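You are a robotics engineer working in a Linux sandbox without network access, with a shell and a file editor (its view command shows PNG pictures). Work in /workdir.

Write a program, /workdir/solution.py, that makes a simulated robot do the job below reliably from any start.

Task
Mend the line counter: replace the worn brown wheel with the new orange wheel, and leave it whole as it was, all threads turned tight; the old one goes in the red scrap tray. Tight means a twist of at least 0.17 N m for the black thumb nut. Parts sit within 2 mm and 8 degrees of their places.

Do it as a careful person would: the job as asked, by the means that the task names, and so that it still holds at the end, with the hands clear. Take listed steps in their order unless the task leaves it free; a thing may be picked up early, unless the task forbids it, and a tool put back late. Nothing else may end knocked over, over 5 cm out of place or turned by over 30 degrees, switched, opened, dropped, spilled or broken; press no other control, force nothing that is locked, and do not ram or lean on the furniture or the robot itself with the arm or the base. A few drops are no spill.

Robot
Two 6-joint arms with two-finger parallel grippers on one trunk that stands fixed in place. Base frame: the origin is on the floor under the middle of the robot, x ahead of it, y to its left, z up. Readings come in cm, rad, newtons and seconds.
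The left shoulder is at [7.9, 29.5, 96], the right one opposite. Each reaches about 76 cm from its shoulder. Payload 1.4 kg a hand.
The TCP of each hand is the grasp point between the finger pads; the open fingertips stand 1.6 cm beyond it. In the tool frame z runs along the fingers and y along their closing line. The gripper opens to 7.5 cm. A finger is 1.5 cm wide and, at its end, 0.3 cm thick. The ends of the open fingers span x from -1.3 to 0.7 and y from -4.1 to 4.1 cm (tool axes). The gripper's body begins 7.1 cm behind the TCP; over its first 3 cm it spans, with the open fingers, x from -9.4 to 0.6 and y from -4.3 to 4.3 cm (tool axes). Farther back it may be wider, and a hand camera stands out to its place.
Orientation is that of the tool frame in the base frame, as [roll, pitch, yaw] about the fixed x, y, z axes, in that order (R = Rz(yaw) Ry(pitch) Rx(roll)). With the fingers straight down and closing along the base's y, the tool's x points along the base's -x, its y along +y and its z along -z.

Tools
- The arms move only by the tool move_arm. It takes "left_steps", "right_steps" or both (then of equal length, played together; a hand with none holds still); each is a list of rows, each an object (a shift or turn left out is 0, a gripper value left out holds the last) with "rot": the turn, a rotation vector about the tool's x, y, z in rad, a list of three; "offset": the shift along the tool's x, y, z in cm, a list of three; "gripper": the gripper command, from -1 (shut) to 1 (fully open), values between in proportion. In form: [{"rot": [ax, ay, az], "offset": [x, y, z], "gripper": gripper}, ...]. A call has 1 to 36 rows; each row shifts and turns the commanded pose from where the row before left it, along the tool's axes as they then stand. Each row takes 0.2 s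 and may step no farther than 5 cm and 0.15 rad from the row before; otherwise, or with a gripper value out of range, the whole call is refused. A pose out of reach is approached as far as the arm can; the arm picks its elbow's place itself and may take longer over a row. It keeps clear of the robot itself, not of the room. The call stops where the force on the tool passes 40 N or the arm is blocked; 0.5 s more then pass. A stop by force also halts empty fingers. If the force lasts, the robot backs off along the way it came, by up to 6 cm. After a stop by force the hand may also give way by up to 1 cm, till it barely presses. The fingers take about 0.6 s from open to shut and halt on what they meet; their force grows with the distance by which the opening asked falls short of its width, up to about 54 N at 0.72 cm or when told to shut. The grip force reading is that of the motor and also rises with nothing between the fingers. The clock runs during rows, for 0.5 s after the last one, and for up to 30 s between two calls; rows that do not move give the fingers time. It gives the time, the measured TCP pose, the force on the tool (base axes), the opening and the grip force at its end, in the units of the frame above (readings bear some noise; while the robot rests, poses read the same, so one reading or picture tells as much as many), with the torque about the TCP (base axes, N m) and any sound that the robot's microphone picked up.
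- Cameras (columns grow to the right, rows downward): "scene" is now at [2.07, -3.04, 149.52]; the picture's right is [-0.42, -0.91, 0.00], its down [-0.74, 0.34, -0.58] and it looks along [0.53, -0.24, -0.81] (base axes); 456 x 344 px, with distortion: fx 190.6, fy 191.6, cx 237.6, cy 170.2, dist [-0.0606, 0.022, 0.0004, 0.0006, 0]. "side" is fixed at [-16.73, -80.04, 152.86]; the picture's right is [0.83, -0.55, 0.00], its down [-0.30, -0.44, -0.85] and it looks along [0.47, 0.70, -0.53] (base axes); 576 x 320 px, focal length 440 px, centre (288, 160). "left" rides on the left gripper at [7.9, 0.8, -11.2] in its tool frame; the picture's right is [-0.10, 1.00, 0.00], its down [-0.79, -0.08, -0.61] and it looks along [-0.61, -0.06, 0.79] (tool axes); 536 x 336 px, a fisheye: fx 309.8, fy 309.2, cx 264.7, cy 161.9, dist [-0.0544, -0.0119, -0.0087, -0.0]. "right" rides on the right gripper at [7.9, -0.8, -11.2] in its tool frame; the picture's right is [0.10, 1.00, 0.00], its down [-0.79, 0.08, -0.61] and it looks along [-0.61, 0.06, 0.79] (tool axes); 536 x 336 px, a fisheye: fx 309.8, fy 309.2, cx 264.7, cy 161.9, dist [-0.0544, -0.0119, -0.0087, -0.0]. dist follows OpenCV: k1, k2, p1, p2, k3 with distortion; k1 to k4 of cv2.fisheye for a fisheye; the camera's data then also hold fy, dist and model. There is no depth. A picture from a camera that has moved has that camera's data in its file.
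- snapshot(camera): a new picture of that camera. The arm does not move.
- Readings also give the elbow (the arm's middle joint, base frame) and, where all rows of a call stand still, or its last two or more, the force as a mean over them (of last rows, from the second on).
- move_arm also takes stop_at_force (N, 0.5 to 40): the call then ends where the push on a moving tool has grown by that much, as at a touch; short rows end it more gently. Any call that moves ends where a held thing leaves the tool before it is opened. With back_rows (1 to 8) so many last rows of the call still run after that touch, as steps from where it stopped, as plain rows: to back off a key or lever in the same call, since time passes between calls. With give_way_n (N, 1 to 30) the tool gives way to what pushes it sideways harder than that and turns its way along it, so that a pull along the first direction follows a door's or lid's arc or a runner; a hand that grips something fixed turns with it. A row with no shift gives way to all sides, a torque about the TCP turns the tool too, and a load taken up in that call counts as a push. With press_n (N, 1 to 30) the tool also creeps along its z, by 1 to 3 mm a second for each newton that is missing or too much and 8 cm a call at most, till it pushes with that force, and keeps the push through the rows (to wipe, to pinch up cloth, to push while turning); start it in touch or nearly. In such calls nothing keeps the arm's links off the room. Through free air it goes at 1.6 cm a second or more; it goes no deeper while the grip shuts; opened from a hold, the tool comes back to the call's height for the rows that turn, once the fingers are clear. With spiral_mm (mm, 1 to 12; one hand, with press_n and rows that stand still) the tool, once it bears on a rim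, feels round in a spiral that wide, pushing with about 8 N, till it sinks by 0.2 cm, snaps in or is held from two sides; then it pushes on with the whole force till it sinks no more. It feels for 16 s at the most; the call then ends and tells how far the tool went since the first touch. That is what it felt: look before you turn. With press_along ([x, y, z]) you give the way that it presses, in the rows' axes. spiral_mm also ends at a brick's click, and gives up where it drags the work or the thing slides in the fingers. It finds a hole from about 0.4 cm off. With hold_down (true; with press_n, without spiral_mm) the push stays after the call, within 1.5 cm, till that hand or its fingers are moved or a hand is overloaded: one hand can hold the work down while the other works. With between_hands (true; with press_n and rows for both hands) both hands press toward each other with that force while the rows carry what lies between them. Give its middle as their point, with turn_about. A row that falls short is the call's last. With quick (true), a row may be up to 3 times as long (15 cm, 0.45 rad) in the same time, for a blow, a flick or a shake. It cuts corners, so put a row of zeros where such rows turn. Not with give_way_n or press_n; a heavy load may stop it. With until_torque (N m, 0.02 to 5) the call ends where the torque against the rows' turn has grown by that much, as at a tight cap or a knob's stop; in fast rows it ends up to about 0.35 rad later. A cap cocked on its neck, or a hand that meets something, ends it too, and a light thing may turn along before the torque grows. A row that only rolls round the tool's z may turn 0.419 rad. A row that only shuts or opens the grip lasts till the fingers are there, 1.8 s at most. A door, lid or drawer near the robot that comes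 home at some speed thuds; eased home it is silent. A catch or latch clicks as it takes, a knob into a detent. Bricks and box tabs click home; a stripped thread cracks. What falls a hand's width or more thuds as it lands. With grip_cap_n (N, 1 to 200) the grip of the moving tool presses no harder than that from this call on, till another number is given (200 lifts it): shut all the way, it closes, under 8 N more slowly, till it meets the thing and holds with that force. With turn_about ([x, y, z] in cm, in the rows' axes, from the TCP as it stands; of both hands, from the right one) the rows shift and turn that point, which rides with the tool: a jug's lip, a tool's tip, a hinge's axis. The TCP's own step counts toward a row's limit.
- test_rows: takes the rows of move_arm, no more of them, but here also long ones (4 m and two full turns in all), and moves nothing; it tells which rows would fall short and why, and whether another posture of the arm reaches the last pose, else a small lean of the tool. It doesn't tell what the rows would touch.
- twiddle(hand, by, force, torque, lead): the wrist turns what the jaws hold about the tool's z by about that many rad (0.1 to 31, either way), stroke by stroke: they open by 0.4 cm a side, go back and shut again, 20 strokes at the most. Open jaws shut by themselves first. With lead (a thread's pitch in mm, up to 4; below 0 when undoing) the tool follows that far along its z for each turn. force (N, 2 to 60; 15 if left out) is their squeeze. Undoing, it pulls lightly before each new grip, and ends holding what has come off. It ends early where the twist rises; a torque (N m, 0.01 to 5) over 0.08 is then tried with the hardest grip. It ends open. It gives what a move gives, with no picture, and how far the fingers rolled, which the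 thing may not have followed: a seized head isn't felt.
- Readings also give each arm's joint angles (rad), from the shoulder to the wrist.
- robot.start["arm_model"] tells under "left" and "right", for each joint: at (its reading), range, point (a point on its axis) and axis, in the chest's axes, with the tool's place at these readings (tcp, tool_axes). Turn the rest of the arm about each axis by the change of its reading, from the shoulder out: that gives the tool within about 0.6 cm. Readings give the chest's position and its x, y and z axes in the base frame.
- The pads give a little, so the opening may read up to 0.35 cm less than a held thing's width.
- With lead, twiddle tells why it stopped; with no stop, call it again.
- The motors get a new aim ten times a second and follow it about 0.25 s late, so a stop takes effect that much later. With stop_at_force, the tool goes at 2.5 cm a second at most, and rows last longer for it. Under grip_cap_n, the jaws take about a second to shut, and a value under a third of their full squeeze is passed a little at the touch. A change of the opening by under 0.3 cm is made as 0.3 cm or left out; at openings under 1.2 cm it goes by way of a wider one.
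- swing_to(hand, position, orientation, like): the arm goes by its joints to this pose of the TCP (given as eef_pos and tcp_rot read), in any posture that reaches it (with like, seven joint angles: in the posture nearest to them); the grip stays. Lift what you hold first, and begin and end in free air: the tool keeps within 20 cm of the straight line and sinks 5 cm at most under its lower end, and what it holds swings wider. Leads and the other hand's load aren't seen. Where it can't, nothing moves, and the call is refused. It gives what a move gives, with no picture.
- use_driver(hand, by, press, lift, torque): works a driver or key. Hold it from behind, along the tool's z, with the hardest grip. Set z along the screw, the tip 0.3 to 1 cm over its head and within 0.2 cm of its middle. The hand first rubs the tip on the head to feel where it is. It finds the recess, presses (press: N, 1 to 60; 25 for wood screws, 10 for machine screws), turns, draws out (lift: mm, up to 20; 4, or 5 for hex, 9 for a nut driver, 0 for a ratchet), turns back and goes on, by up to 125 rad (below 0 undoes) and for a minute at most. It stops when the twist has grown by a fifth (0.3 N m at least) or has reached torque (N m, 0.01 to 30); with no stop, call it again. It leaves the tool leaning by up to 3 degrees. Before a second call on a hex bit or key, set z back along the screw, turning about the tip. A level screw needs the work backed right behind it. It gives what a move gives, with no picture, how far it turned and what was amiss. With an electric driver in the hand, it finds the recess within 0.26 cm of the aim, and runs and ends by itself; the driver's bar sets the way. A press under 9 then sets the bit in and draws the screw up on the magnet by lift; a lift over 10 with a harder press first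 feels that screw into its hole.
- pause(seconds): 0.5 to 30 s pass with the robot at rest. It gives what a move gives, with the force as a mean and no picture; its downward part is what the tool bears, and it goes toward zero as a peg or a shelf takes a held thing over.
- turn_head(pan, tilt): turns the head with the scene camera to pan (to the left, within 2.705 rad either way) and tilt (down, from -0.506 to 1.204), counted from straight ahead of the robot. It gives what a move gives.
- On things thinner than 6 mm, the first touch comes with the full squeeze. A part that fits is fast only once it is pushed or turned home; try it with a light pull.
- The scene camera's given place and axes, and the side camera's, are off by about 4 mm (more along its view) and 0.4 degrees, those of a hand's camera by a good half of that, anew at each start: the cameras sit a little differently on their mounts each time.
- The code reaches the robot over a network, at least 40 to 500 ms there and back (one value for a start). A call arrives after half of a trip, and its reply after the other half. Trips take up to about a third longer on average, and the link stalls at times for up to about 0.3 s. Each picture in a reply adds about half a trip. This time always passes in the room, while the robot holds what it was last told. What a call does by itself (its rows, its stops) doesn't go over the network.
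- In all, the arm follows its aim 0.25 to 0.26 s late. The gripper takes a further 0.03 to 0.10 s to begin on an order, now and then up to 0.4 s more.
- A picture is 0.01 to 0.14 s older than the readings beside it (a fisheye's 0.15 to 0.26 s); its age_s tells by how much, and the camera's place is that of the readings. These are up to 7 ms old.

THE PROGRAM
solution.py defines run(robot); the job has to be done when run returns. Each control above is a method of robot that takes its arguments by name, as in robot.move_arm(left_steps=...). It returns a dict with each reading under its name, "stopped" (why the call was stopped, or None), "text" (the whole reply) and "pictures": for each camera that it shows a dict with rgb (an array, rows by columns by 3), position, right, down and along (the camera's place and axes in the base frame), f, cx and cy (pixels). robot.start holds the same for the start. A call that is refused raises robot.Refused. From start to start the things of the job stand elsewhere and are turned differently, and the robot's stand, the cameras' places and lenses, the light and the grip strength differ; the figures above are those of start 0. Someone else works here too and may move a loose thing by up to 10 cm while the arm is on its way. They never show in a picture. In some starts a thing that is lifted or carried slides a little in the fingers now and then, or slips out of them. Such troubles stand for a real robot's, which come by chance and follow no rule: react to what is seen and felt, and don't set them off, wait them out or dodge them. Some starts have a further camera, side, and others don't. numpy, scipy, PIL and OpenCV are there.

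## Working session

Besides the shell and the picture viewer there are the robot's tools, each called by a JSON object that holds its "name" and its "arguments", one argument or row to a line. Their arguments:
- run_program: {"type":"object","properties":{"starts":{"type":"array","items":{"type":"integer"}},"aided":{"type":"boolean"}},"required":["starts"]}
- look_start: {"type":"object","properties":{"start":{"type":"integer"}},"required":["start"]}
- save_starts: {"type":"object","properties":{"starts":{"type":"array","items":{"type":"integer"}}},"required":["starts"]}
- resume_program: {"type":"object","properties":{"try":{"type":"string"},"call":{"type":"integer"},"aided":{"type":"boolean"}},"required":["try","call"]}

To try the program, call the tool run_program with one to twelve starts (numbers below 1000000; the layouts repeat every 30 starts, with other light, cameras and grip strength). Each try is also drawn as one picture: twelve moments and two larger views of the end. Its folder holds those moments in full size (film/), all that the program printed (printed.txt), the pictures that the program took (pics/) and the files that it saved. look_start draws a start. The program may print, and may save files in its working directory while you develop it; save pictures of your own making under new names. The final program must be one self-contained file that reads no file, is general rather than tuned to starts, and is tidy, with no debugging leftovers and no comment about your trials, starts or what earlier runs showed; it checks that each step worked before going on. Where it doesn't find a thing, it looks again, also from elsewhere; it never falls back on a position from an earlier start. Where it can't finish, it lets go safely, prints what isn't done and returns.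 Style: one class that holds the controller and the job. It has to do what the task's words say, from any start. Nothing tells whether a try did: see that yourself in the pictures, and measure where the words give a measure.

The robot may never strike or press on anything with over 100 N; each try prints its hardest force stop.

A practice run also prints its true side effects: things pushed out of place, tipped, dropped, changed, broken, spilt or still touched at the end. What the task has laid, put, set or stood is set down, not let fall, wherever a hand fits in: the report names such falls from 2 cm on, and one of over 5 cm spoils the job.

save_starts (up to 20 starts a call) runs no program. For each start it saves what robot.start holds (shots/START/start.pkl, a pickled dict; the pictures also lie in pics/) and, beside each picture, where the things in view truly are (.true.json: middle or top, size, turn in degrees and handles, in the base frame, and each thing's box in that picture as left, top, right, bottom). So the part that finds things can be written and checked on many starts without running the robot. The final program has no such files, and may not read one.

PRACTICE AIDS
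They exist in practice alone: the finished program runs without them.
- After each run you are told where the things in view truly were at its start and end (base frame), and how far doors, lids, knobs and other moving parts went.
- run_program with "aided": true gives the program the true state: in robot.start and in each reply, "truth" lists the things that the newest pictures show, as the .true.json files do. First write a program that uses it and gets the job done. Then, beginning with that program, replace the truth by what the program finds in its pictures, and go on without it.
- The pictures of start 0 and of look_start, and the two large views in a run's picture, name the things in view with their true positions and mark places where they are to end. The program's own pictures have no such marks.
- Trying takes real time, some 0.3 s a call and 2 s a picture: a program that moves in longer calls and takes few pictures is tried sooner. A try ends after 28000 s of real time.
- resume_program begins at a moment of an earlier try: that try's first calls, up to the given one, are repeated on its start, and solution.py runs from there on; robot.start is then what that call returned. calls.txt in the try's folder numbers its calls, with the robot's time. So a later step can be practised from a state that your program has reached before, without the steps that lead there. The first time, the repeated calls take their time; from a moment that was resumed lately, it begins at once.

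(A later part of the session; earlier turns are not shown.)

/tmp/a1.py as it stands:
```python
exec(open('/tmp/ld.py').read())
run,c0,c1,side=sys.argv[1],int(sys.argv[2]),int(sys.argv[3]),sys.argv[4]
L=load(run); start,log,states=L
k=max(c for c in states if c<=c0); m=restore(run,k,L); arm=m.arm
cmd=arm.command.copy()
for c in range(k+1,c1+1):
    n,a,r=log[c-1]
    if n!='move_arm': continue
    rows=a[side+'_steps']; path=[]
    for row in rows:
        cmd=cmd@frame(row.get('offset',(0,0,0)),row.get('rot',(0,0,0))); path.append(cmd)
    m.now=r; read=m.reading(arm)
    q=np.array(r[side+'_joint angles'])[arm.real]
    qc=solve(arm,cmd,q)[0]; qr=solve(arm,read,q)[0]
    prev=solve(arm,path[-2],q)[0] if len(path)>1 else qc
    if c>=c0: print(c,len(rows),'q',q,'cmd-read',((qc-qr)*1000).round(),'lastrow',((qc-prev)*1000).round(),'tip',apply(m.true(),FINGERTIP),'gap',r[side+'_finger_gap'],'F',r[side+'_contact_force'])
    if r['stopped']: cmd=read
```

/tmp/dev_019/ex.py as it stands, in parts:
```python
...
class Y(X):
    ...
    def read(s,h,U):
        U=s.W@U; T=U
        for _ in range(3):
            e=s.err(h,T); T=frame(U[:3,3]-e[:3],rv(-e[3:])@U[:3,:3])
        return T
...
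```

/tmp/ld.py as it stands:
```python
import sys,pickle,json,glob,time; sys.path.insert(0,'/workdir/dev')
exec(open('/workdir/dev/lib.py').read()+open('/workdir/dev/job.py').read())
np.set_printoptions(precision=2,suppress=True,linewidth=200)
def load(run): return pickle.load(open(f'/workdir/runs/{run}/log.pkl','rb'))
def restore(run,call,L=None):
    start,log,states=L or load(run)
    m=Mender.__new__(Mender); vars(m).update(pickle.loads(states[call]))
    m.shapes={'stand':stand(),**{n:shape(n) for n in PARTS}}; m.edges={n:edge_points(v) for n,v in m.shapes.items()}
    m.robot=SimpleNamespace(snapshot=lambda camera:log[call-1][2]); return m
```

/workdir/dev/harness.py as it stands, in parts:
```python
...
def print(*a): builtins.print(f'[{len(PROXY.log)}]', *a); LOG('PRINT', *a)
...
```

{"name": "run_program", "arguments": {
  "starts": [1,5,13,22,28,7,3,4,8,11,12,14],
  "aided": true
}}

```text
start 1: the program ran to its end; ended at 1274 s after 613 calls; force stops 0; side effects: none; picture: runs/020_start1/film.png
truly, at the start (base frame, cm): new orange wheel middle [41.1, 19.4, 74.8], turned 95.0 degrees; dial bridge middle [46.5, -0.5, 81.0], turned -90.0 degrees; black thumb nut middle [46.5, 5.3, 81.3], turned -90.0 degrees; black thumb nut middle [46.5, -6.3, 81.3], turned -90.0 degrees; worn brown wheel middle [46.5, -0.5, 76.6], turned -90.0 degrees; scrap tray top [42.2, -18.7, 74.4], turned -18.0 degrees; red scrap tray middle [42.2, -18.7, 75.5], turned -18.0 degrees; leaflet middle [70.3, -5.3, 87.3], turned -91.0 degrees
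truly, at the end (base frame, cm): new orange wheel middle [46.5, -0.5, 76.6], turned 95.0 degrees; brass counter gear middle [46.5, -0.5, 78.9], turned -90.0 degrees; dial bridge middle [46.4, -0.5, 81.0], turned -90.0 degrees; black thumb nut middle [46.5, 5.3, 81.3], turned 83.0 degrees; black thumb nut middle [46.5, -6.3, 81.3], turned -38.0 degrees; worn brown wheel middle [41.9, -18.9, 75.2], turned -51.0 degrees; scrap tray top [42.2, -18.7, 74.4], turned -18.0 degrees; red scrap tray middle [42.2, -18.7, 75.5], turned -18.0 degrees
[22] Trying again: the fingers missed the left nut.
[612] Done: the new wheel is in, both nuts are tight and the old wheel lies in the tray.

start 5: the program ran to its end; ended at 1007 s after 615 calls; force stops 0; side effects: none; picture: runs/020_start5/film.png
truly, at the start (base frame, cm): new orange wheel middle [51.4, 5.2, 74.8], turned -15.0 degrees; brass counter gear middle [51.5, -10.5, 78.9], turned -90.0 degrees; dial bridge middle [51.5, -10.5, 81.0], turned -90.0 degrees; black thumb nut middle [51.5, -4.7, 81.3], turned -90.0 degrees; black thumb nut middle [51.5, -16.3, 81.3], turned -90.0 degrees; worn brown wheel middle [51.5, -10.5, 76.6], turned -90.0 degrees; scrap tray top [48.3, -29.0, 74.4], turned -136.0 degrees; red scrap tray middle [48.3, -29.0, 75.5], turned -136.0 degrees
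truly, at the end (base frame, cm): new orange wheel middle [51.5, -10.5, 76.6], turned -14.0 degrees; brass counter gear middle [51.5, -10.5, 78.9], turned -90.0 degrees; dial bridge middle [51.5, -10.5, 81.0], turned -90.0 degrees; black thumb nut middle [51.5, -4.7, 81.3], turned -76.0 degrees; black thumb nut middle [51.5, -16.3, 81.3], turned -90.0 degrees; worn brown wheel middle [47.7, -28.7, 75.2], turned -110.0 degrees; scrap tray top [48.3, -29.0, 74.4], turned -136.0 degrees; red scrap tray middle [48.3, -29.0, 75.5], turned -136.0 degrees
[614] Done: the new wheel is in, both nuts are tight and the old wheel lies in the tray.

start 13: the program ran to its end; ended at 453 s after 235 calls; force stops 0; side effects: none; picture: runs/020_start13/film.png
truly, at the start (base frame, cm): new orange wheel middle [44.1, 25.3, 74.8], turned -27.0 degrees; brass counter gear middle [51.5, 9.5, 78.9], turned -90.0 degrees; dial bridge middle [51.5, 9.5, 81.0], turned -90.0 degrees; black thumb nut middle [51.5, 15.3, 81.3], turned -90.0 degrees; black thumb nut middle [51.5, 3.7, 81.3], turned -90.0 degrees; worn brown wheel middle [51.5, 9.5, 76.6], turned -90.0 degrees; scrap tray top [47.8, -8.3, 74.4], turned 108.0 degrees; red scrap tray middle [47.8, -8.3, 75.5], turned 108.0 degrees
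truly, at the end (base frame, cm): new orange wheel middle [44.1, 25.3, 74.8], turned -27.0 degrees; brass counter gear middle [51.5, 9.5, 78.9], turned -90.0 degrees; dial bridge middle [51.5, 9.5, 81.0], turned -91.0 degrees; black thumb nut middle [36.3, 25.4, 74.7], turned -46.0 degrees; black thumb nut middle [51.5, 3.7, 81.3], turned 31.0 degrees; worn brown wheel middle [51.5, 9.5, 76.6], turned -90.0 degrees; scrap tray top [47.8, -8.3, 74.4], turned 108.0 degrees; red scrap tray middle [47.8, -8.3, 75.5], turned 108.0 degrees; green t-shirt middle [59.9, -48.5, 74.2], its own corners (two of the hem, then the upper outer ends) [[33.9, -66.8, 74.2], [33.9, -30.3, 74.3], [72.6, -21.1, 74.3], [72.6, -76.0, 74.3]], the middle of its top edge [82.3, -48.5, 74.2], 100% lying open
[110] Trying again: the fingers missed the right nut.
[127] Trying again: the fingers missed the right nut.
[145] Trying again: the fingers missed the right nut.
[163] Trying again: the fingers missed the right nut.
[181] Trying again: the fingers missed the right nut.
[200] Trying again: the fingers missed the right nut.
[216] Trying again: the fingers missed the right nut.
[232] Trying again: the fingers missed the right nut.
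[232] Giving up: the right nut could not be brought to the table. Not done: right nut to the table, bridge to the table, gear to the table, spacer to the table, old wheel to the tray, new wheel to the seat, spacer to the seat, gear to the seat, bridge to the seat, left nut to the seat, right nut to the seat

start 22: the program ran to its end; ended at 1051 s after 617 calls; force stops 0; side effects: none; picture: runs/020_start22/film.png
truly, at the start (base frame, cm): new orange wheel middle [55.4, 15.7, 74.8], turned -60.0 degrees; brass counter gear middle [46.5, 4.5, 78.9], turned -90.0 degrees; dial bridge middle [46.5, 4.5, 81.0], turned -90.0 degrees; black thumb nut middle [46.5, 10.3, 81.3], turned -90.0 degrees; black thumb nut middle [46.5, -1.3, 81.3], turned -90.0 degrees; worn brown wheel middle [46.5, 4.5, 76.6], turned -90.0 degrees; scrap tray top [34.0, -10.8, 74.4], turned -81.0 degrees; red scrap tray middle [34.0, -10.8, 75.5], turned -81.0 degrees
truly, at the end (base frame, cm): new orange wheel middle [46.5, 4.5, 76.6], turned -60.0 degrees; brass counter gear middle [46.5, 4.5, 78.9], turned -90.0 degrees; dial bridge middle [46.5, 4.5, 81.0], turned -90.0 degrees; black thumb nut middle [46.5, 10.3, 81.3], turned -94.0 degrees; black thumb nut middle [46.5, -1.3, 81.3], turned -32.0 degrees; worn brown wheel middle [34.0, -10.7, 75.2], turned -90.0 degrees; scrap tray top [34.0, -10.8, 74.4], turned -81.0 degrees; red scrap tray middle [34.0, -10.8, 75.5], turned -81.0 degrees; green t-shirt middle [54.9, -53.5, 74.2], its own corners (two of the hem, then the upper outer ends) [[28.9, -71.7, 74.2], [28.9, -35.3, 74.3], [67.6, -26.0, 74.3], [67.6, -81.0, 74.3]], the middle of its top edge [77.3, -53.5, 74.2], 100% lying open
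[616] Done: the new wheel is in, both nuts are tight and the old wheel lies in the tray.

start 28: the program ran to its end; ended at 1044 s after 639 calls; force stops 0; side effects: none; picture: runs/020_start28/film.png
truly, at the start (base frame, cm): new orange wheel middle [47.6, 5.6, 74.8], turned 44.0 degrees; brass counter gear middle [51.5, -10.5, 78.9], turned -90.0 degrees; dial bridge middle [51.5, -10.5, 81.0], turned -90.0 degrees; black thumb nut middle [51.5, -4.7, 81.3], turned -90.0 degrees; black thumb nut middle [51.5, -16.3, 81.3], turned -90.0 degrees; worn brown wheel middle [51.5, -10.5, 76.6], turned -90.0 degrees; scrap tray top [44.0, -28.7, 74.4], turned -77.0 degrees; red scrap tray middle [44.0, -28.7, 75.5], turned -77.0 degrees; leaflet middle [74.1, -13.5, 87.3], turned -91.0 degrees
truly, at the end (base frame, cm): new orange wheel middle [51.5, -10.5, 76.6], turned 44.0 degrees; brass counter gear middle [51.5, -10.5, 78.9], turned -90.0 degrees; dial bridge middle [51.5, -10.5, 81.0], turned -90.0 degrees; black thumb nut middle [51.5, -4.7, 81.3], turned -76.0 degrees; black thumb nut middle [51.5, -16.3, 81.3], turned 78.0 degrees; worn brown wheel middle [43.8, -28.4, 75.2], turned -90.0 degrees; scrap tray top [44.0, -28.7, 74.4], turned -77.0 degrees; red scrap tray middle [44.0, -28.7, 75.5], turned -77.0 degrees
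[638] Done: the new wheel is in, both nuts are tight and the old wheel lies in the tray.

start 7: the program ran to its end; ended at 1121 s after 654 calls; force stops 0; side effects: none; picture: runs/020_start7/film.png
truly, at the start (base frame, cm): new orange wheel middle [53.9, 11.6, 74.8], turned -29.0 degrees; dial bridge middle [46.5, -0.5, 81.0], turned -90.0 degrees; black thumb nut middle [46.5, 5.3, 81.3], turned -90.0 degrees; black thumb nut middle [46.5, -6.3, 81.3], turned -90.0 degrees; worn brown wheel middle [46.5, -0.5, 76.6], turned -90.0 degrees; scrap tray top [39.5, -14.1, 74.4], turned -56.0 degrees; red scrap tray middle [39.5, -14.1, 75.5], turned -56.0 degrees; leaflet middle [71.4, -6.6, 87.3], turned -90.0 degrees
truly, at the end (base frame, cm): new orange wheel middle [46.5, -0.5, 76.6], turned -29.0 degrees; brass counter gear middle [46.5, -0.5, 78.9], turned -90.0 degrees; dial bridge middle [46.5, -0.6, 81.0], turned -90.0 degrees; black thumb nut middle [46.5, 5.3, 81.3], turned -32.0 degrees; black thumb nut middle [46.5, -6.3, 81.3], turned -47.0 degrees; worn brown wheel middle [39.2, -14.3, 75.2], turned -90.0 degrees; scrap tray top [39.5, -14.1, 74.4], turned -56.0 degrees; red scrap tray middle [39.5, -14.1, 75.5], turned -56.0 degrees
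[653] Done: the new wheel is in, both nuts are tight and the old wheel lies in the tray.

start 3: the program ran to its end; ended at 1093 s after 630 calls; force stops 0; side effects: none; picture: runs/020_start3/film.png
truly, at the start (base frame, cm): new orange wheel middle [37.8, 15.2, 74.8], turned -96.0 degrees; dial bridge middle [46.5, 4.5, 81.0], turned -90.0 degrees; black thumb nut middle [46.5, 10.3, 81.3], turned -90.0 degrees; black thumb nut middle [46.5, -1.3, 81.3], turned -90.0 degrees; worn brown wheel middle [46.5, 4.5, 76.6], turned -90.0 degrees; scrap tray top [39.4, -10.8, 74.4], turned -98.0 degrees; red scrap tray middle [39.4, -10.8, 75.5], turned -98.0 degrees; leaflet middle [65.6, 3.0, 87.3], turned -75.0 degrees
truly, at the end (base frame, cm): new orange wheel middle [46.5, 4.5, 76.6], turned -96.0 degrees; brass counter gear middle [46.5, 4.5, 78.9], turned -88.0 degrees; dial bridge middle [46.5, 4.4, 81.0], turned -90.0 degrees; black thumb nut middle [46.5, 10.3, 81.3], turned -95.0 degrees; black thumb nut middle [46.5, -1.3, 81.3], turned -49.0 degrees; worn brown wheel middle [39.3, -10.4, 75.2], turned -90.0 degrees; scrap tray top [39.4, -10.8, 74.4], turned -98.0 degrees; red scrap tray middle [39.4, -10.8, 75.5], turned -98.0 degrees; green t-shirt middle [54.9, -53.5, 74.2], its own corners (two of the hem, then the upper outer ends) [[28.9, -71.8, 74.2], [28.9, -35.3, 74.3], [67.6, -26.1, 74.3], [67.6, -81.0, 74.3]], the middle of its top edge [77.3, -53.5, 74.2], 100% lying open
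[105] Trying again: the fingers missed the right nut.
[629] Done: the new wheel is in, both nuts are tight and the old wheel lies in the tray.

start 4: the program ran to its end; ended at 1190 s after 651 calls; force stops 0; side effects: none; picture: runs/020_start4/film.png
truly, at the start (base frame, cm): new orange wheel middle [36.8, 15.1, 74.8], turned -99.0 degrees; dial bridge middle [46.5, -0.5, 81.0], turned -90.0 degrees; black thumb nut middle [46.5, 5.3, 81.3], turned -90.0 degrees; black thumb nut middle [46.5, -6.3, 81.3], turned -90.0 degrees; worn brown wheel middle [46.5, -0.5, 76.6], turned -90.0 degrees; scrap tray top [45.4, -20.9, 74.4], turned -95.0 degrees; red scrap tray middle [45.4, -20.9, 75.5], turned -95.0 degrees; leaflet middle [64.7, 0.2, 87.3], turned -82.0 degrees
truly, at the end (base frame, cm): new orange wheel middle [46.5, -0.5, 76.6], turned -99.0 degrees; white spacer middle [46.5, -0.5, 77.9], turned -89.0 degrees; brass counter gear middle [46.5, -0.5, 78.9], turned -70.0 degrees; dial bridge middle [46.5, -0.6, 81.0], turned -90.0 degrees; black thumb nut middle [46.5, 5.3, 81.3], turned -38.0 degrees; black thumb nut middle [46.5, -6.3, 81.3], turned -61.0 degrees; worn brown wheel middle [45.1, -21.0, 75.2], turned -92.0 degrees; scrap tray top [45.4, -20.9, 74.4], turned -95.0 degrees; red scrap tray middle [45.4, -20.9, 75.5], turned -95.0 degrees
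[650] Done: the new wheel is in, both nuts are tight and the old wheel lies in the tray.

start 8: the program ran to its end; ended at 1067 s after 596 calls; force stops 0; side effects: none; picture: runs/020_start8/film.png
truly, at the start (base frame, cm): new orange wheel middle [49.1, 17.4, 74.8], turned 150.0 degrees; brass counter gear middle [46.5, -0.5, 78.9], turned -90.0 degrees; dial bridge middle [46.5, -0.5, 81.0], turned -90.0 degrees; black thumb nut middle [46.5, 5.3, 81.3], turned -90.0 degrees; black thumb nut middle [46.5, -6.3, 81.3], turned -90.0 degrees; worn brown wheel middle [46.5, -0.5, 76.6], turned -90.0 degrees; scrap tray top [47.1, -19.3, 74.4], turned 2.0 degrees; red scrap tray middle [47.1, -19.3, 75.5], turned 2.0 degrees; leaflet middle [67.7, -1.5, 87.3], turned -88.0 degrees
truly, at the end (base frame, cm): new orange wheel middle [46.5, -0.5, 76.6], turned 150.0 degrees; brass counter gear middle [46.5, -0.5, 78.9], turned -68.0 degrees; dial bridge middle [46.5, -0.6, 81.0], turned -90.0 degrees; black thumb nut middle [46.5, 5.3, 81.3], turned -29.0 degrees; black thumb nut middle [46.5, -6.3, 81.3], turned -16.0 degrees; worn brown wheel middle [47.2, -19.1, 75.2], turned -90.0 degrees; scrap tray top [47.1, -19.3, 74.4], turned 2.0 degrees; red scrap tray middle [47.1, -19.3, 75.5], turned 2.0 degrees
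[595] Done: the new wheel is in, both nuts are tight and the old wheel lies in the tray.

start 11: the program ran to its end; ended at 1182 s after 710 calls; force stops 0; side effects: none; picture: runs/020_start11/film.png
truly, at the start (base frame, cm): new orange wheel middle [48.5, 24.0, 74.8], turned -101.0 degrees; brass counter gear middle [46.5, 4.5, 78.9], turned -90.0 degrees; dial bridge middle [46.5, 4.5, 81.0], turned -90.0 degrees; black thumb nut middle [46.5, 10.3, 81.3], turned -90.0 degrees; black thumb nut middle [46.5, -1.3, 81.3], turned -90.0 degrees; worn brown wheel middle [46.5, 4.5, 76.6], turned -90.0 degrees; scrap tray top [42.2, -13.7, 74.4], turned -105.0 degrees; red scrap tray middle [42.2, -13.7, 75.5], turned -105.0 degrees; leaflet middle [65.5, -3.2, 87.3], turned -88.0 degrees
truly, at the end (base frame, cm): new orange wheel middle [46.5, 4.5, 76.6], turned -101.0 degrees; white spacer middle [46.5, 4.5, 77.9], turned -93.0 degrees; brass counter gear middle [46.5, 4.5, 78.9], turned -91.0 degrees; dial bridge middle [46.5, 4.5, 81.0], turned -90.0 degrees; black thumb nut middle [46.5, 10.3, 81.3], turned -74.0 degrees; black thumb nut middle [46.5, -1.3, 81.3], turned -89.0 degrees; worn brown wheel middle [41.9, -13.9, 75.2], turned -90.0 degrees; scrap tray top [42.2, -13.7, 74.4], turned -105.0 degrees; red scrap tray middle [42.2, -13.7, 75.5], turned -105.0 degrees; green t-shirt middle [54.9, -53.5, 74.2], its own corners (two of the hem, then the upper outer ends) [[28.9, -71.7, 74.2], [28.9, -35.3, 74.3], [67.6, -26.0, 74.3], [67.6, -81.0, 74.3]], the middle of its top edge [77.3, -53.5, 74.2], 100% lying open
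[122] Trying again: the fingers missed the right nut.
[709] Done: the new wheel is in, both nuts are tight and the old wheel lies in the tray.

start 12: the program ran to its end; ended at 1282 s after 634 calls; force stops 0; side effects: none; picture: runs/020_start12/film.png
truly, at the start (base frame, cm): new orange wheel middle [36.7, -6.8, 74.8], turned -64.0 degrees; dial bridge middle [46.5, -5.5, 81.0], turned -90.0 degrees; black thumb nut middle [46.5, 0.3, 81.3], turned -90.0 degrees; black thumb nut middle [46.5, -11.3, 81.3], turned -90.0 degrees; worn brown wheel middle [46.5, -5.5, 76.6], turned -90.0 degrees; scrap tray top [38.5, -25.3, 74.4], turned -106.0 degrees; red scrap tray middle [38.5, -25.3, 75.5], turned -106.0 degrees
truly, at the end (base frame, cm): new orange wheel middle [46.5, -5.5, 76.6], turned -64.0 degrees; brass counter gear middle [46.5, -5.6, 78.9], turned -91.0 degrees; dial bridge middle [46.5, -5.5, 81.0], turned -90.0 degrees; black thumb nut middle [46.5, 0.3, 81.3], turned 52.0 degrees; black thumb nut middle [46.5, -11.3, 81.3], turned -31.0 degrees; worn brown wheel middle [38.0, -25.4, 75.2], turned -90.0 degrees; scrap tray top [38.5, -25.3, 74.4], turned -106.0 degrees; red scrap tray middle [38.5, -25.3, 75.5], turned -106.0 degrees
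[633] Done: the new wheel is in, both nuts are tight and the old wheel lies in the tray.

start 14: the program ran to its end; ended at 1361 s after 720 calls; force stops 0; side effects: none; picture: runs/020_start14/film.png
truly, at the start (base frame, cm): new orange wheel middle [41.8, 19.6, 74.8], turned 150.0 degrees; brass counter gear middle [51.5, 4.5, 78.9], turned -90.0 degrees; dial bridge middle [51.5, 4.5, 81.0], turned -90.0 degrees; black thumb nut middle [51.5, 10.3, 81.3], turned -90.0 degrees; black thumb nut middle [51.5, -1.3, 81.3], turned -90.0 degrees; worn brown wheel middle [51.5, 4.5, 76.6], turned -90.0 degrees; scrap tray top [49.6, -13.2, 74.4], turned 178.0 degrees; red scrap tray middle [49.6, -13.2, 75.5], turned 178.0 degrees
truly, at the end (base frame, cm): new orange wheel middle [51.5, 4.5, 76.6], turned 149.0 degrees; white spacer middle [51.5, 4.5, 77.9], turned -93.0 degrees; brass counter gear middle [51.5, 4.5, 78.9], turned -91.0 degrees; dial bridge middle [51.5, 4.5, 81.0], turned -90.0 degrees; black thumb nut middle [51.5, 10.3, 81.3], turned 7.0 degrees; black thumb nut middle [51.5, -1.3, 81.3], turned -102.0 degrees; worn brown wheel middle [49.8, -13.3, 75.2], turned -90.0 degrees; scrap tray top [49.7, -13.2, 74.4], turned 178.0 degrees; red scrap tray middle [49.7, -13.2, 75.5], turned 178.0 degrees
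[535] Trying again: the fingers missed the left nut.
[719] Done: the new wheel is in, both nuts are tight and the old wheel lies in the tray.
```

```bash
cd /workdir; cat > /tmp/a3.py <<'EOF'
exec(open('/tmp/ld.py').read())
for run,cs in (('020_start13',(110,127,145,163)),('020_start1',(22,)),('020_start3',(105,)),('020_start11',(122,)),('020_start14',(535,))):
    start,log,states=load(run)
    for c in cs:
      for k in c-1,c:
        n,a,r=log[k-1]; side=[s for s in('left','right') if s+'_steps' in a][0]
        print(run,k,len(a[side+'_steps']),{k.replace(side+'_',''):v for k,v in r.items() if k.startswith(side) and any(w in k for w in ('pos','gap','force')) and 'mean' not in k}, r.get('time'))
EOF
python3 /tmp/a3.py; awk '$1>=96 && $1<=147' runs/020_start13/dbg.txt | cut -c1-170
```

```text
020_start13 109 1 {'eef_pos': [51.52, 3.37, 82.39], 'contact_force': [9.9, -5.5, 0.2], 'finger_gap': 4.05, 'gripper_force': 0.0} 199.4
020_start13 110 2 {'eef_pos': [51.52, 3.41, 82.29], 'contact_force': [5.7, -2.7, -0.2], 'finger_gap': 3.05, 'gripper_force': 57.4} 200.7
020_start13 126 4 {'eef_pos': [51.51, 3.57, 82.13], 'contact_force': [3.0, -1.3, 0.0], 'finger_gap': 4.0, 'gripper_force': 0.0} 233.2
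020_start13 127 2 {'eef_pos': [51.49, 3.56, 82.12], 'contact_force': [-5.3, 1.8, 1.1], 'finger_gap': 3.05, 'gripper_force': 57.0} 234.4
020_start13 144 4 {'eef_pos': [51.42, 3.6, 81.66], 'contact_force': [4.3, -1.6, 0.3], 'finger_gap': 4.0, 'gripper_force': 0.0} 271.2
020_start13 145 2 {'eef_pos': [51.48, 3.57, 81.65], 'contact_force': [-5.9, 1.6, -0.3], 'finger_gap': 3.1, 'gripper_force': 57.1} 272.4
020_start13 162 4 {'eef_pos': [51.24, 3.67, 81.66], 'contact_force': [3.2, -2.0, 0.2], 'finger_gap': 4.08, 'gripper_force': 0.1} 307.5
020_start13 163 2 {'eef_pos': [51.46, 3.55, 81.67], 'contact_force': [-0.5, 0.1, -0.3], 'finger_gap': 3.1, 'gripper_force': 57.1} 308.7
020_start1 21 4 {'eef_pos': [46.63, 4.77, 82.33], 'contact_force': [-2.3, 0.8, 0.2], 'finger_gap': 4.0, 'gripper_force': 0.0} 50.2
020_start1 22 2 {'eef_pos': [46.79, 4.66, 82.38], 'contact_force': [-0.2, -0.5, 1.2], 'finger_gap': 3.0, 'gripper_force': 52.3} 51.7
020_start3 104 4 {'eef_pos': [46.6, -0.89, 82.14], 'contact_force': [1.7, -1.5, 0.6], 'finger_gap': 4.05, 'gripper_force': 0.0} 191.6
020_start3 105 2 {'eef_pos': [46.65, -0.84, 82.13], 'contact_force': [0.5, -0.5, 0.2], 'finger_gap': 3.02, 'gripper_force': 52.7} 192.9
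020_start11 121 4 {'eef_pos': [46.21, 0.37, 82.22], 'contact_force': [2.5, -1.4, 0.7], 'finger_gap': 3.97, 'gripper_force': 0.0} 207.1
020_start11 122 2 {'eef_pos': [46.32, 0.3, 82.28], 'contact_force': [2.4, -1.8, -0.1], 'finger_gap': 2.99, 'gripper_force': 58.7} 208.3
020_start14 534 1 {'eef_pos': [48.46, 9.66, 82.53], 'contact_force': [2.5, -8.6, 1.5], 'finger_gap': 4.01, 'gripper_force': 0.1} 1008.2
020_start14 535 6 {'eef_pos': [49.97, 10.53, 82.5], 'contact_force': [-2.4, -2.4, 0.3], 'finger_gap': 0.0, 'gripper_force': 0.1} 1011.3
100 186 settle 5 miss [3.53 -1.6 2.79] bias [1.07 -1.55 3.99]
101 188 glide miss [-0.57 0.71 -5.64] F [-1.0, -0.1, 0.7]
102 189 glide miss [-0.91 -0.14 -1.04] F [0.8, -0.8, 1.0]
103 191 glide miss [0.86 -1. 2.47] F [1.4, -1.1, 1.3]
105 194 stroke [-0.29 -0.07 0.22] M [-0.32, -0.06, -0.08] grip 2.35 57.6 true (([0. , -5.8, 6.6]), 31.0, 0)
108 199 stroke [0.21 -0.17 0.38] M [-0.02, -0.03, 0.06] grip 4.05 0.1 true (([0. , -5.8, 6.6]), 31.0, 0)
109 199 stroke [-0.03 -0.08 -0.08] M [-0.01, 0.05, 0.01] grip 4.05 0.0 true (([0. , -5.8, 6.6]), 31.0, 0)
110 201 PRINT Trying again: the fingers missed the right nut.
114 209 look good 0.97 share 0.51 n 402 tip [-5.55 -5.87 13.18] moved [-0.04 1.08 -1.67]
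114 209 sight right nut good 1.00 share 0.98 n 42 [0. -5.82 6.66] moved [0. -0.22 0.6] rot [0.1 0.1 -0.] true (([0. , -5.8, 6.6]), 31.0, 0)
114 209 plan ('left', 'tilt 25', ([0., 0., -100., 30.]), 'cost 2.2') to [-17.6 9.2 0.] 2.4s
116 213 look good 0.97 share 0.38 n 406 tip [0.29 -6.06 11.03] moved [-0.74 -1.34 -0.34]
118 216 look good 0.89 share 0.48 n 433 tip [0.22 -5.78 10.64] moved [0.03 1.05 -0.16]
120 222 look good 0.92 share 0.19 n 238 tip [0.24 -5.8 10.07] moved [1.92 1.73 -1.79]
123 229 settle 3 miss [-0.14 -0.36 -0.68] bias [0.45 -1.12 2.55]
124 230 glide miss [3.18 -1.68 7.39] F [-0.3, -0.1, 0.5]
125 232 glide miss [1.43 -1.36 5.76] F [3.9, -1.8, 0.2]
126 233 glide miss [1.38 -1.08 6.53] F [3.0, -1.3, 0.0]
127 234 PRINT Trying again: the fingers missed the right nut.
131 243 look good 0.97 share 0.51 n 399 tip [-5.51 -5.95 13.4] moved [0.15 0.92 -0.31]
131 243 sight right nut good 1.00 share 0.98 n 42 [0. -5.82 6.66] moved [0.01 -0.19 0.62] rot [0.1 0.1 -0.] true (([0. , -5.8, 6.6]), 31.0, 0)
131 243 plan ('left', 'tilt 25', ([0., 0., -100., 30.]), 'cost 2.2') to [-17.6 9.2 0.] 3.7s
133 248 look good 0.97 share 0.39 n 407 tip [0.22 -6.17 10.95] moved [-0.93 -1.84 -0.74]
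135 251 look good 0.91 share 0.49 n 450 tip [0.08 -5.77 10.39] moved [-0.11 0.9 -0.31]
137 257 look good 0.93 share 0.19 n 226 tip [0.24 -5.79 10.51] moved [1.22 1.55 0.33]
141 267 settle 4 miss [0.34 -0.27 0.43] bias [1.52 -0.93 3.1]
142 268 glide miss [1.44 -0.85 3.24] F [-5.7, 2.6, 0.4]
143 270 glide miss [2.57 -1.21 9.56] F [4.9, -1.2, 1.1]
144 271 glide miss [2.63 -1.53 10.06] F [4.3, -1.6, 0.3]
145 272 PRINT Trying again: the fingers missed the right nut.
```

```bash
cd /workdir && python3 /tmp/a1.py 020_start13 121 127 left;  python3 /tmp/a1.py 020_start13 138 145 left; python3 /tmp/a1.py 020_start3 100 105 left;  grep "plan" runs/020_start3/dbg.txt | head -3; awk '$1>=98 && $1<=105' runs/020_start3/dbg.txt | cut -c1-170;  awk '$1>=115 && $1<=122' runs/020_start11/dbg.txt | cut -c1-170; awk '$1>=15 && $1<=22' runs/020_start1/dbg.txt | cut -c1-170; awk '$1>=505 && $1<=560' runs/020_start14/dbg.txt | cut -c1-170
```

```text
121 2 q [ 0.48  1.1   0.71  1.19  1.17 -1.26] cmd-read [  1. -33.  32. -24.  -8.   5.] lastrow [  2.  -2.  40. -38.  -1.   1.] tip [-0.11 -6.    8.13] gap 4.0 F [11.2, -4.8, -0.1]
122 10 q [ 0.48  1.09  0.72  1.19  1.17 -1.26] cmd-read [-0. -7.  4. -2. -3.  1.] lastrow [0. 0. 0. 0. 0. 0.] tip [ 0.1  -5.89  8.38] gap 4.0 F [4.1, -2.1, 0.0]
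123 10 q [ 0.48  1.08  0.73  1.18  1.17 -1.26] cmd-read [ 0. -9.  9. -9. -5.  1.] lastrow [0. 0. 0. 0. 0. 0.] tip [ 0.03 -5.76  8.31] gap 4.0 F [3.7, -1.3, 1.3]
124 5 q [ 0.48  1.09  0.78  1.15  1.17 -1.26] cmd-read [-0.  3. -2. -4. -3.  2.] lastrow [0. 0. 0. 0. 0. 0.] tip [-0.32 -5.62  7.02] gap 4.0 F [-0.3, -0.1, 0.5]
125 4 q [ 0.48  1.09  0.79  1.13  1.17 -1.26] cmd-read [ -0.  -5.   4. -10.  -3.   1.] lastrow [0. 0. 0. 0. 0. 0.] tip [-0.14 -5.66  6.88] gap 4.0 F [3.9, -1.8, 0.2]
126 4 q [ 0.48  1.09  0.8   1.12  1.17 -1.26] cmd-read [-1. -5.  6. -9. -3. -0.] lastrow [0. 0. 0. 0. 0. 0.] tip [-0.14 -5.69  6.5 ] gap 4.0 F [3.0, -1.3, 0.0]
127 2 q [ 0.48  1.09  0.8   1.12  1.17 -1.25] cmd-read [-1. -5.  6. -8. -3. -6.] lastrow [0. 0. 0. 0. 0. 0.] tip [-0.16 -5.7   6.49] gap 3.05 F [-5.3, 1.8, 1.1]
138 2 q [ 0.48  1.09  0.74  1.17  1.16 -1.25] cmd-read [-1. -1.  9. -4. -7. -3.] lastrow [  1.  28.  37. -38.  -1.   1.] tip [-0.33 -6.05  7.62] gap 4.0 F [-3.8, 2.5, -0.1]
139 10 q [ 0.48  1.09  0.74  1.17  1.17 -1.26] cmd-read [ -3. -10.   2.  -3.  -2.  -1.] lastrow [0. 0. 0. 0. 0. 0.] tip [-0.17 -5.92  8.02] gap 4.0 F [4.9, -2.5, 0.2]
140 10 q [ 0.47  1.09  0.72  1.19  1.17 -1.26] cmd-read [-1. -5.  2. -5. -5.  0.] lastrow [0. 0. 0. 0. 0. 0.] tip [ 0.08 -5.73  8.45] gap 4.0 F [0.7, -0.2, 0.7]
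141 10 q [ 0.48  1.09  0.74  1.18  1.17 -1.26] cmd-read [-1. -5. -2. -3. -3. -0.] lastrow [0. 0. 0. 0. 0. 0.] tip [-0.02 -5.77  8.21] gap 4.0 F [-3.1, 1.3, -1.2]
142 5 q [ 0.48  1.09  0.76  1.16  1.17 -1.26] cmd-read [ -1.   5.   9. -11.  -2.  -1.] lastrow [0. 0. 0. 0. 0. 0.] tip [-0.13 -5.71  7.44] gap 4.0 F [-5.7, 2.6, 0.4]
143 4 q [ 0.48  1.09  0.79  1.13  1.17 -1.26] cmd-read [-2. -9. 10. -7. -2. -1.] lastrow [0. 0. 0. 0. 0. 0.] tip [-0.26 -5.67  6.51] gap 4.0 F [4.9, -1.2, 1.1]
144 4 q [ 0.47  1.1   0.8   1.12  1.17 -1.26] cmd-read [-1. -8.  7. -5. -1. -1.] lastrow [0. 0. 0. 0. 0. 0.] tip [-0.27 -5.64  6.16] gap 4.0 F [4.3, -1.6, 0.3]
145 2 q [ 0.47  1.1   0.8   1.11  1.17 -1.24] cmd-read [ -1. -10.  10.  -1.  -1. -16.] lastrow [0. 0. 0. 0. 0. 0.] tip [-0.2  -5.67  6.15] gap 3.1 F [-5.9, 1.6, -0.3]
100 10 q [ 0.61  1.02  0.85  1.13  1.2  -1.15] cmd-read [-3. -2. -3. -2. -4.  7.] lastrow [0. 0. 0. 0. 0. 0.] tip [-0.04 -5.73  8.06] gap 4.05 F [0.2, -1.4, -1.1]
101 10 q [ 0.61  1.03  0.85  1.14  1.21 -1.15] cmd-read [-3. -0. -8.  2. -4.  4.] lastrow [0. 0. 0. 0. 0. 0.] tip [-0.02 -5.76  8.17] gap 4.05 F [-1.6, 0.4, -0.6]
102 5 q [ 0.61  1.03  0.86  1.12  1.21 -1.15] cmd-read [-1. 17.  2. -4. -1.  5.] lastrow [0. 0. 0. 0. 0. 0.] tip [ 0.02 -5.75  7.73] gap 4.05 F [0.7, -0.8, 1.3]
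103 4 q [ 0.61  1.03  0.88  1.1   1.21 -1.15] cmd-read [-2. 12.  3. -8. -3.  4.] lastrow [0. 0. 0. 0. 0. 0.] tip [-0.09 -5.73  7.24] gap 4.05 F [1.5, -1.1, 0.6]
104 4 q [ 0.61  1.03  0.91  1.08  1.21 -1.15] cmd-read [-1.  8. -9.  1. -2.  6.] lastrow [0. 0. 0. 0. 0. 0.] tip [-0.16 -5.67  6.62] gap 4.05 F [1.7, -1.5, 0.6]
105 2 q [ 0.61  1.03  0.91  1.07  1.21 -1.11] cmd-read [ -1.   9. -12.  11.  -8. -33.] lastrow [0. 0. 0. 0. 0. 0.] tip [-0.1  -5.63  6.61] gap 3.02 F [0.5, -0.5, 0.2]
4 5 plan ('left', 'tilt 20', ([0., 0., -100., 80.]), 'cost 1.0') to [-3.2 16. 0.] 1.0s
90 160 plan ('left', 'tilt 20', ([0., 0., -100., 30.]), 'cost 1.8') to [-12.8 16.4 0.] 2.9s
109 201 plan ('left', 'tilt 20', ([0., 0., -100., 30.]), 'cost 1.8') to [-12.8 16.4 0.] 3.4s
101 187 settle 4 miss [0.22 -0.4 0.8] bias [1.53 -0.46 2.01]
102 189 glide miss [-0.16 -0.52 0.18] F [0.7, -0.8, 1.3]
103 190 glide miss [0.9 -0.66 2.08] F [1.5, -1.1, 0.6]
104 192 glide miss [1.56 -1.19 5.37] F [1.7, -1.5, 0.6]
105 193 PRINT Trying again: the fingers missed the right nut.
115 195 look good 0.96 share 0.19 n 246 tip [0.54 -5.79 10.08] moved [3.47 1.65 -4.33]
118 203 settle 3 miss [-0.36 -0.83 -0.97] bias [0.66 -0.66 1.35]
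119 204 glide miss [0.74 -1.28 2.92] F [-0.1, -1.1, 1.2]
120 206 glide miss [0.11 -0.2 2.35] F [2.3, -0.9, 1.1]
121 207 glide miss [1.76 -1.72 4.87] F [2.5, -1.4, 0.7]
122 208 PRINT Trying again: the fingers missed the right nut.
18 45 settle 5 miss [0.62 0.36 0.88] bias [1.53 -0.46 1.54]
19 47 glide miss [1. 0.15 -0.42] F [0.4, -0.8, 1.5]
20 48 glide miss [-0. 0.23 2.68] F [0.6, -0.5, 1.6]
21 50 glide miss [3.04 -1.85 6.09] F [-2.3, 0.8, 0.2]
22 52 PRINT Trying again: the fingers missed the left nut.
507 953 stroke [0.24 0.3 0.54] M [0.02, -0.02, -0.02] grip 4.05 0.1 true (([0. , 5.8, 6.8]), 163.0, 0)
509 958 stroke [-0.22 -0.02 0.01] M [0.09, 0.11, 0.11] grip 2.39 33.3 true (([0. , 5.8, 6.8]), 3.0, 0)
512 963 stroke [0.19 0.32 0.5] M [-0.05, -0.03, -0.05] grip 3.99 0.1 true (([0. , 5.8, 6.8]), 3.0, 0)
514 969 stroke [-0.24 -0.01 0.01] M [0.1, 0.2, 0.06] grip 2.37 33.4 true (([0. , 5.8, 6.7]), -158.0, 0)
517 974 stroke [0.33 0.22 0.52] M [0.07, 0.05, -0.02] grip 4.07 0.0 true (([0. , 5.8, 6.7]), -158.0, 0)
519 980 stroke [-0.25 -0.05 -0.02] M [0.09, -0.13, 0.1] grip 2.37 32.7 true (([0. , 5.8, 6.7]), 40.0, 0)
522 985 stroke [0.18 0.31 0.54] M [-0.05, 0.0, -0.04] grip 3.99 0.0 true (([0. , 5.8, 6.7]), 40.0, 0)
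524 990 stroke [-0.19 -0.07 -0.07] M [0.04, -0.43, 0.07] grip 2.37 33.9 true (([0. , 5.8, 6.7]), -121.0, 0)
527 995 stroke [0.21 0.36 0.58] M [-0.03, -0.01, -0.03] grip 3.99 0.0 true (([0. , 5.8, 6.7]), -122.0, 0)
529 1001 stroke [-0.23 -0.01 -0.03] M [0.17, -0.15, 0.06] grip 2.35 32.6 true (([0. , 5.8, 6.6]), 77.0, 0)
532 1006 stroke [-3.69 -1.06 -0.08] M [-0.07, 0.02, -0.1] grip 4.03 0.0 true (([0. , 5.8, 6.6]), 77.0, 0)
533 1007 stroke [-4.39 -1.5 -0.18] M [0.02, -0.07, 0.0] grip 4.01 0.2 true (([0. , 5.8, 6.6]), 77.0, 0)
534 1008 stroke [-4.17 -1.59 -0.16] M [-0.01, 0.0, 0.0] grip 4.01 0.1 true (([0. , 5.8, 6.6]), 80.0, 0)
535 1011 PRINT Trying again: the fingers missed the left nut.
539 1019 look good 0.97 share 0.50 n 393 tip [-5.77 5.73 13.09] moved [-0.7 -0.51 -0.61]
539 1019 sight left nut good 1.00 share 0.98 n 42 [-0. 5.8 6.59] moved [-0.01 0.02 -0.11] rot [0. 0.1 -0.] true (([0. , 5.8, 6.6]), 53.0, 0)
539 1019 plan ('left', 'tilt 20', ([0., 0., -90., 70.]), 'cost 1.1') to [0. 5.8 6.6] 1.5s
541 1024 look good 0.98 share 0.44 n 465 tip [-0.01 5.71 11.07] moved [-0.62 -0.53 -0.11]
543 1029 look good 0.89 share 0.49 n 395 tip [0.25 5.83 10.66] moved [0.72 0.32 0.21]
545 1037 look good 0.97 share 0.23 n 287 tip [0.23 5.68 10.58] moved [0.62 -2.42 -0.18]
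549 1048 settle 4 miss [-0.75 0.09 1.1] bias [0.15 0.57 0.77]
550 1050 glide miss [3.67 -1.03 7.38] F [-3.3, 1.1, -0.4]
551 1052 glide miss [-0.78 0.26 3.2] F [3.1, -1.1, 0.7]
552 1053 glide miss [0.49 -0.24 1.29] F [2.7, -0.8, 0.7]
554 1057 stroke [0.11 0.1 -0.06] M [-0.1, -0.42, 0.08] grip 2.39 32.8 true (([0. , 5.8, 6.6]), 42.0, 0)
555 1058 stroke [0.15 0.13 -0.06] M [-0.25, -0.53, 0.1] grip 2.39 33.3 true (([0. , 5.8, 6.6]), 30.0, 0)
556 1059 stroke [0.13 0.11 -0.03] M [-0.26, -0.37, 0.2] grip 2.39 33.1 true (([0. , 5.8, 6.6]), 18.0, 0)
557 1060 stroke [0.14 0.07 -0.05] M [-0.08, -0.34, 0.43] grip 2.39 33.0 true (([0. , 5.8, 6.6]), 7.0, 0)
```

```bash
cd /workdir; python3 /tmp/a1.py 020_start14 524 538 left | cut -c1-220; python3 - <<'EOF'
import pickle
start,log,states=pickle.load(open('/workdir/runs/020_start14/log.pkl','rb'))
for c in range(529,537):
    n,a,r=log[c-1]; print(c,n,[k for k in r if not k.startswith(('left_','right_','chest'))], r['left_eef_pos'], r.get('stopped'), r['time'])
print(log[530-1][1]); print(log[532-1][1])
EOF
sed -n 528,537p runs/020_start14/calls.txt | cut -c1-200
```

```text
524 9 q [ 0.35  0.99  0.96  1.12  1.2  -1.13] cmd-read [-12.   4. -12.   1. -14.  -5.] lastrow [  -6.   65. -126.  159.  -57. -327.] tip [-0.1   5.66  7.23] gap 2.37 F [-12.0, 2.3, -2.0]
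525 1 q [ 0.35  0.99  0.95  1.13  1.2  -1.14] cmd-read [ -4.  -0. -14.   8.   0.   4.] lastrow [0. 0. 0. 0. 0. 0.] tip [-0.13  5.64  7.26] gap 2.37 F [-4.9, 1.1, -2.6]
526 1 q [ 0.35  0.99  0.93  1.14  1.2  -1.14] cmd-read [-4.  2.  1. -1.  0.  1.] lastrow [0. 0. 0. 0. 0. 0.] tip [0.05 5.56 7.72] gap 3.99 F [-5.2, 1.4, -0.8]
527 9 q [0.41 1.11 0.73 1.38 1.87 1.72] cmd-read [ 1. 11. -2. -5.  7.  8.] lastrow [  -9.   97. -187.  204.    8.  330.] tip [0.   5.86 7.27] gap 3.99 F [-10.0, 5.2, -1.0]
528 6 q [0.42 1.12 0.72 1.4  1.87 1.73] cmd-read [ -1.   3.  13. -19.   5.   2.] lastrow [0. 0. 0. 0. 0. 0.] tip [-0.08  5.85  7.22] gap 2.37 F [-4.0, 1.9, 0.6]
529 9 q [ 0.35  0.98  0.99  1.1   1.21 -1.13] cmd-read [-14.   6. -14.   1. -21.  -9.] lastrow [  -7.   63. -122.  156.  -59. -328.] tip [-0.13  5.75  7.19] gap 2.35 F [-9.1, 1.3, -1.7]
530 1 q [ 0.35  0.98  0.99  1.1   1.21 -1.13] cmd-read [ -4.   7. -27.  21.  -0.  -2.] lastrow [0. 0. 0. 0. 0. 0.] tip [-0.15  5.73  7.21] gap 2.35 F [-8.1, 2.7, -4.3]
531 1 q [ 0.35  0.98  0.97  1.11  1.21 -1.13] cmd-read [ -3.   6. -10.   9.   1.   1.] lastrow [0. 0. 0. 0. 0. 0.] tip [0.05 5.67 7.63] gap 4.05 F [-4.2, 0.9, -1.5]
532 9 q [0.44 1.12 0.74 1.47 1.79 1.7 ] cmd-read [-25.   3. -17. -91.  92.  31.] lastrow [  -9.   97. -187.  204.    8.  330.] tip [-3.82  4.42  6.52] gap 4.03 F [-13.6, 3.1, -0.3]
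533 1 q [0.43 1.13 0.7  1.5  1.79 1.67] cmd-read [-40.  10. -37. -93.  91.  25.] lastrow [0. 0. 0. 0. 0. 0.] tip [-3.7   4.9   6.87] gap 4.01 F [-17.7, 1.7, -1.1]
534 1 q [0.43 1.15 0.66 1.52 1.79 1.67] cmd-read [ -39.  -15.   -4. -108.   91.   24.] lastrow [0. 0. 0. 0. 0. 0.] tip [-3.48  4.82  7.1 ] gap 4.01 F [2.5, -8.6, 1.5]
535 6 q [0.41 1.15 0.65 1.49 1.82 1.68] cmd-read [-21. -13.  -3. -71.  59.  11.] lastrow [0. 0. 0. 0. 0. 0.] tip [-1.88  5.68  7.12] gap 0.0 F [-2.4, -2.4, 0.3]
536 2 q [0.41 1.15 0.65 1.52 1.82 1.68] cmd-read [ -21.  -14.   -0. -101.   61.   17.] lastrow [0. 0. 0. 0. 0. 0.] tip [-2.59  5.97  7.23] gap 1.47 F [-2.0, -2.5, 1.4]
537 5 q [0.42 1.21 0.39 1.55 1.81 1.67] cmd-read [ -3.  27. -35.   0.  -6.  -8.] lastrow [0. 0. 0. 0. 0. 0.] tip [ 1.29  3.79 10.75] gap 1.49 F [-4.4, 1.3, -0.2]
538 19 q [0.45 0.58 1.45 0.84 1.67 0.49] cmd-read [ -6. -15.   8.  -6.  -3.  -5.] lastrow [0. 0. 0. 0. 0. 0.] tip [-5.7   5.79 13.15] gap 7.48 F [4.6, -2.6, 0.8]
529 move_arm ['stopped', 'time', "left joints allow a turn about the tool's z of", 'head pan, tilt', 'truth', 'pictures'] [51.12, 11.09, 82.53] None 1000.8
530 move_arm ['stopped', 'time', "left joints allow a turn about the tool's z of", 'head pan, tilt', 'truth', 'pictures'] [51.1, 11.07, 82.55] None 1001.9
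531 move_arm ['stopped', 'time', "left joints allow a turn about the tool's z of", 'head pan, tilt', 'truth', 'pictures'] [51.29, 11.02, 82.96] None 1003.2
532 move_arm ['stopped', 'time', "left joints allow a turn about the tool's z of", 'head pan, tilt', 'truth', 'pictures'] [48.1, 9.29, 81.95] None 1005.9
533 move_arm ['stopped', 'time', "left joints allow a turn about the tool's z of", 'head pan, tilt', 'truth', 'pictures'] [48.24, 9.75, 82.3] None 1007.1
534 move_arm ['stopped', 'time', "left joints allow a turn about the tool's z of", 'head pan, tilt', 'truth', 'pictures'] [48.46, 9.66, 82.53] None 1008.2
535 move_arm ['stopped', 'time', "left joints allow a turn about the tool's z of", 'head pan, tilt', 'truth', 'pictures'] [49.97, 10.53, 82.5] None 1011.3
536 move_arm ['stopped', 'time', "left joints allow a turn about the tool's z of", 'head pan, tilt', 'truth', 'pictures'] [49.31, 10.78, 82.62] None 1012.7
{'left_steps': [{'offset': [-0.17, -0.27, -0.18], 'rot': [0.0023, 0.0229, 0.0007]}]}
{'left_steps': [{'offset': [-0.23, -0.26, 0.51], 'rot': [-0.113, -0.0181, -0.2874]}, {'offset': [-0.06, -0.11, 0.09], 'rot': [-0.1058, -0.007, -0.2902]}, {'offset': [-0.07, -0.09, 0.07], 'rot': [-0.1062, -0.0073, -0.2912]}, {'offset': [-0.09, -0.08, 0.07], 'rot': [-0.1065, -0.0074, -0.2922]}, {'offset': [0.02, -0.06, 0.6], 'rot': [-0.1119, 0.0098, -0.2925]}, {'offset': [-0.1, -0.08, 0.03], 'rot': [-0.107, -0.0074, -0.2942]}, {'offset': [-0.11, -0.06, 0.01], 'rot': [-0.1075, -0.0074, -0.2952]}, {'offset': [-0.13, -0.04, 0.0], 'rot': [-0.1084, -0.0074, -0.2961]}, {'offset': [-0.57, 0.05, 0.12], 'rot': [-0.112, -0.0074, -0.3043]}], 'quick': True}
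528 998.0 s move_arm
529 1000.8 s move_arm
530 1001.9 s move_arm
531 1003.2 s move_arm
532 1005.9 s move_arm
533 1007.1 s move_arm
534 1008.2 s move_arm
535 1011.3 s move_arm
536 1012.7 s move_arm
537 1014.7 s move_arm
```

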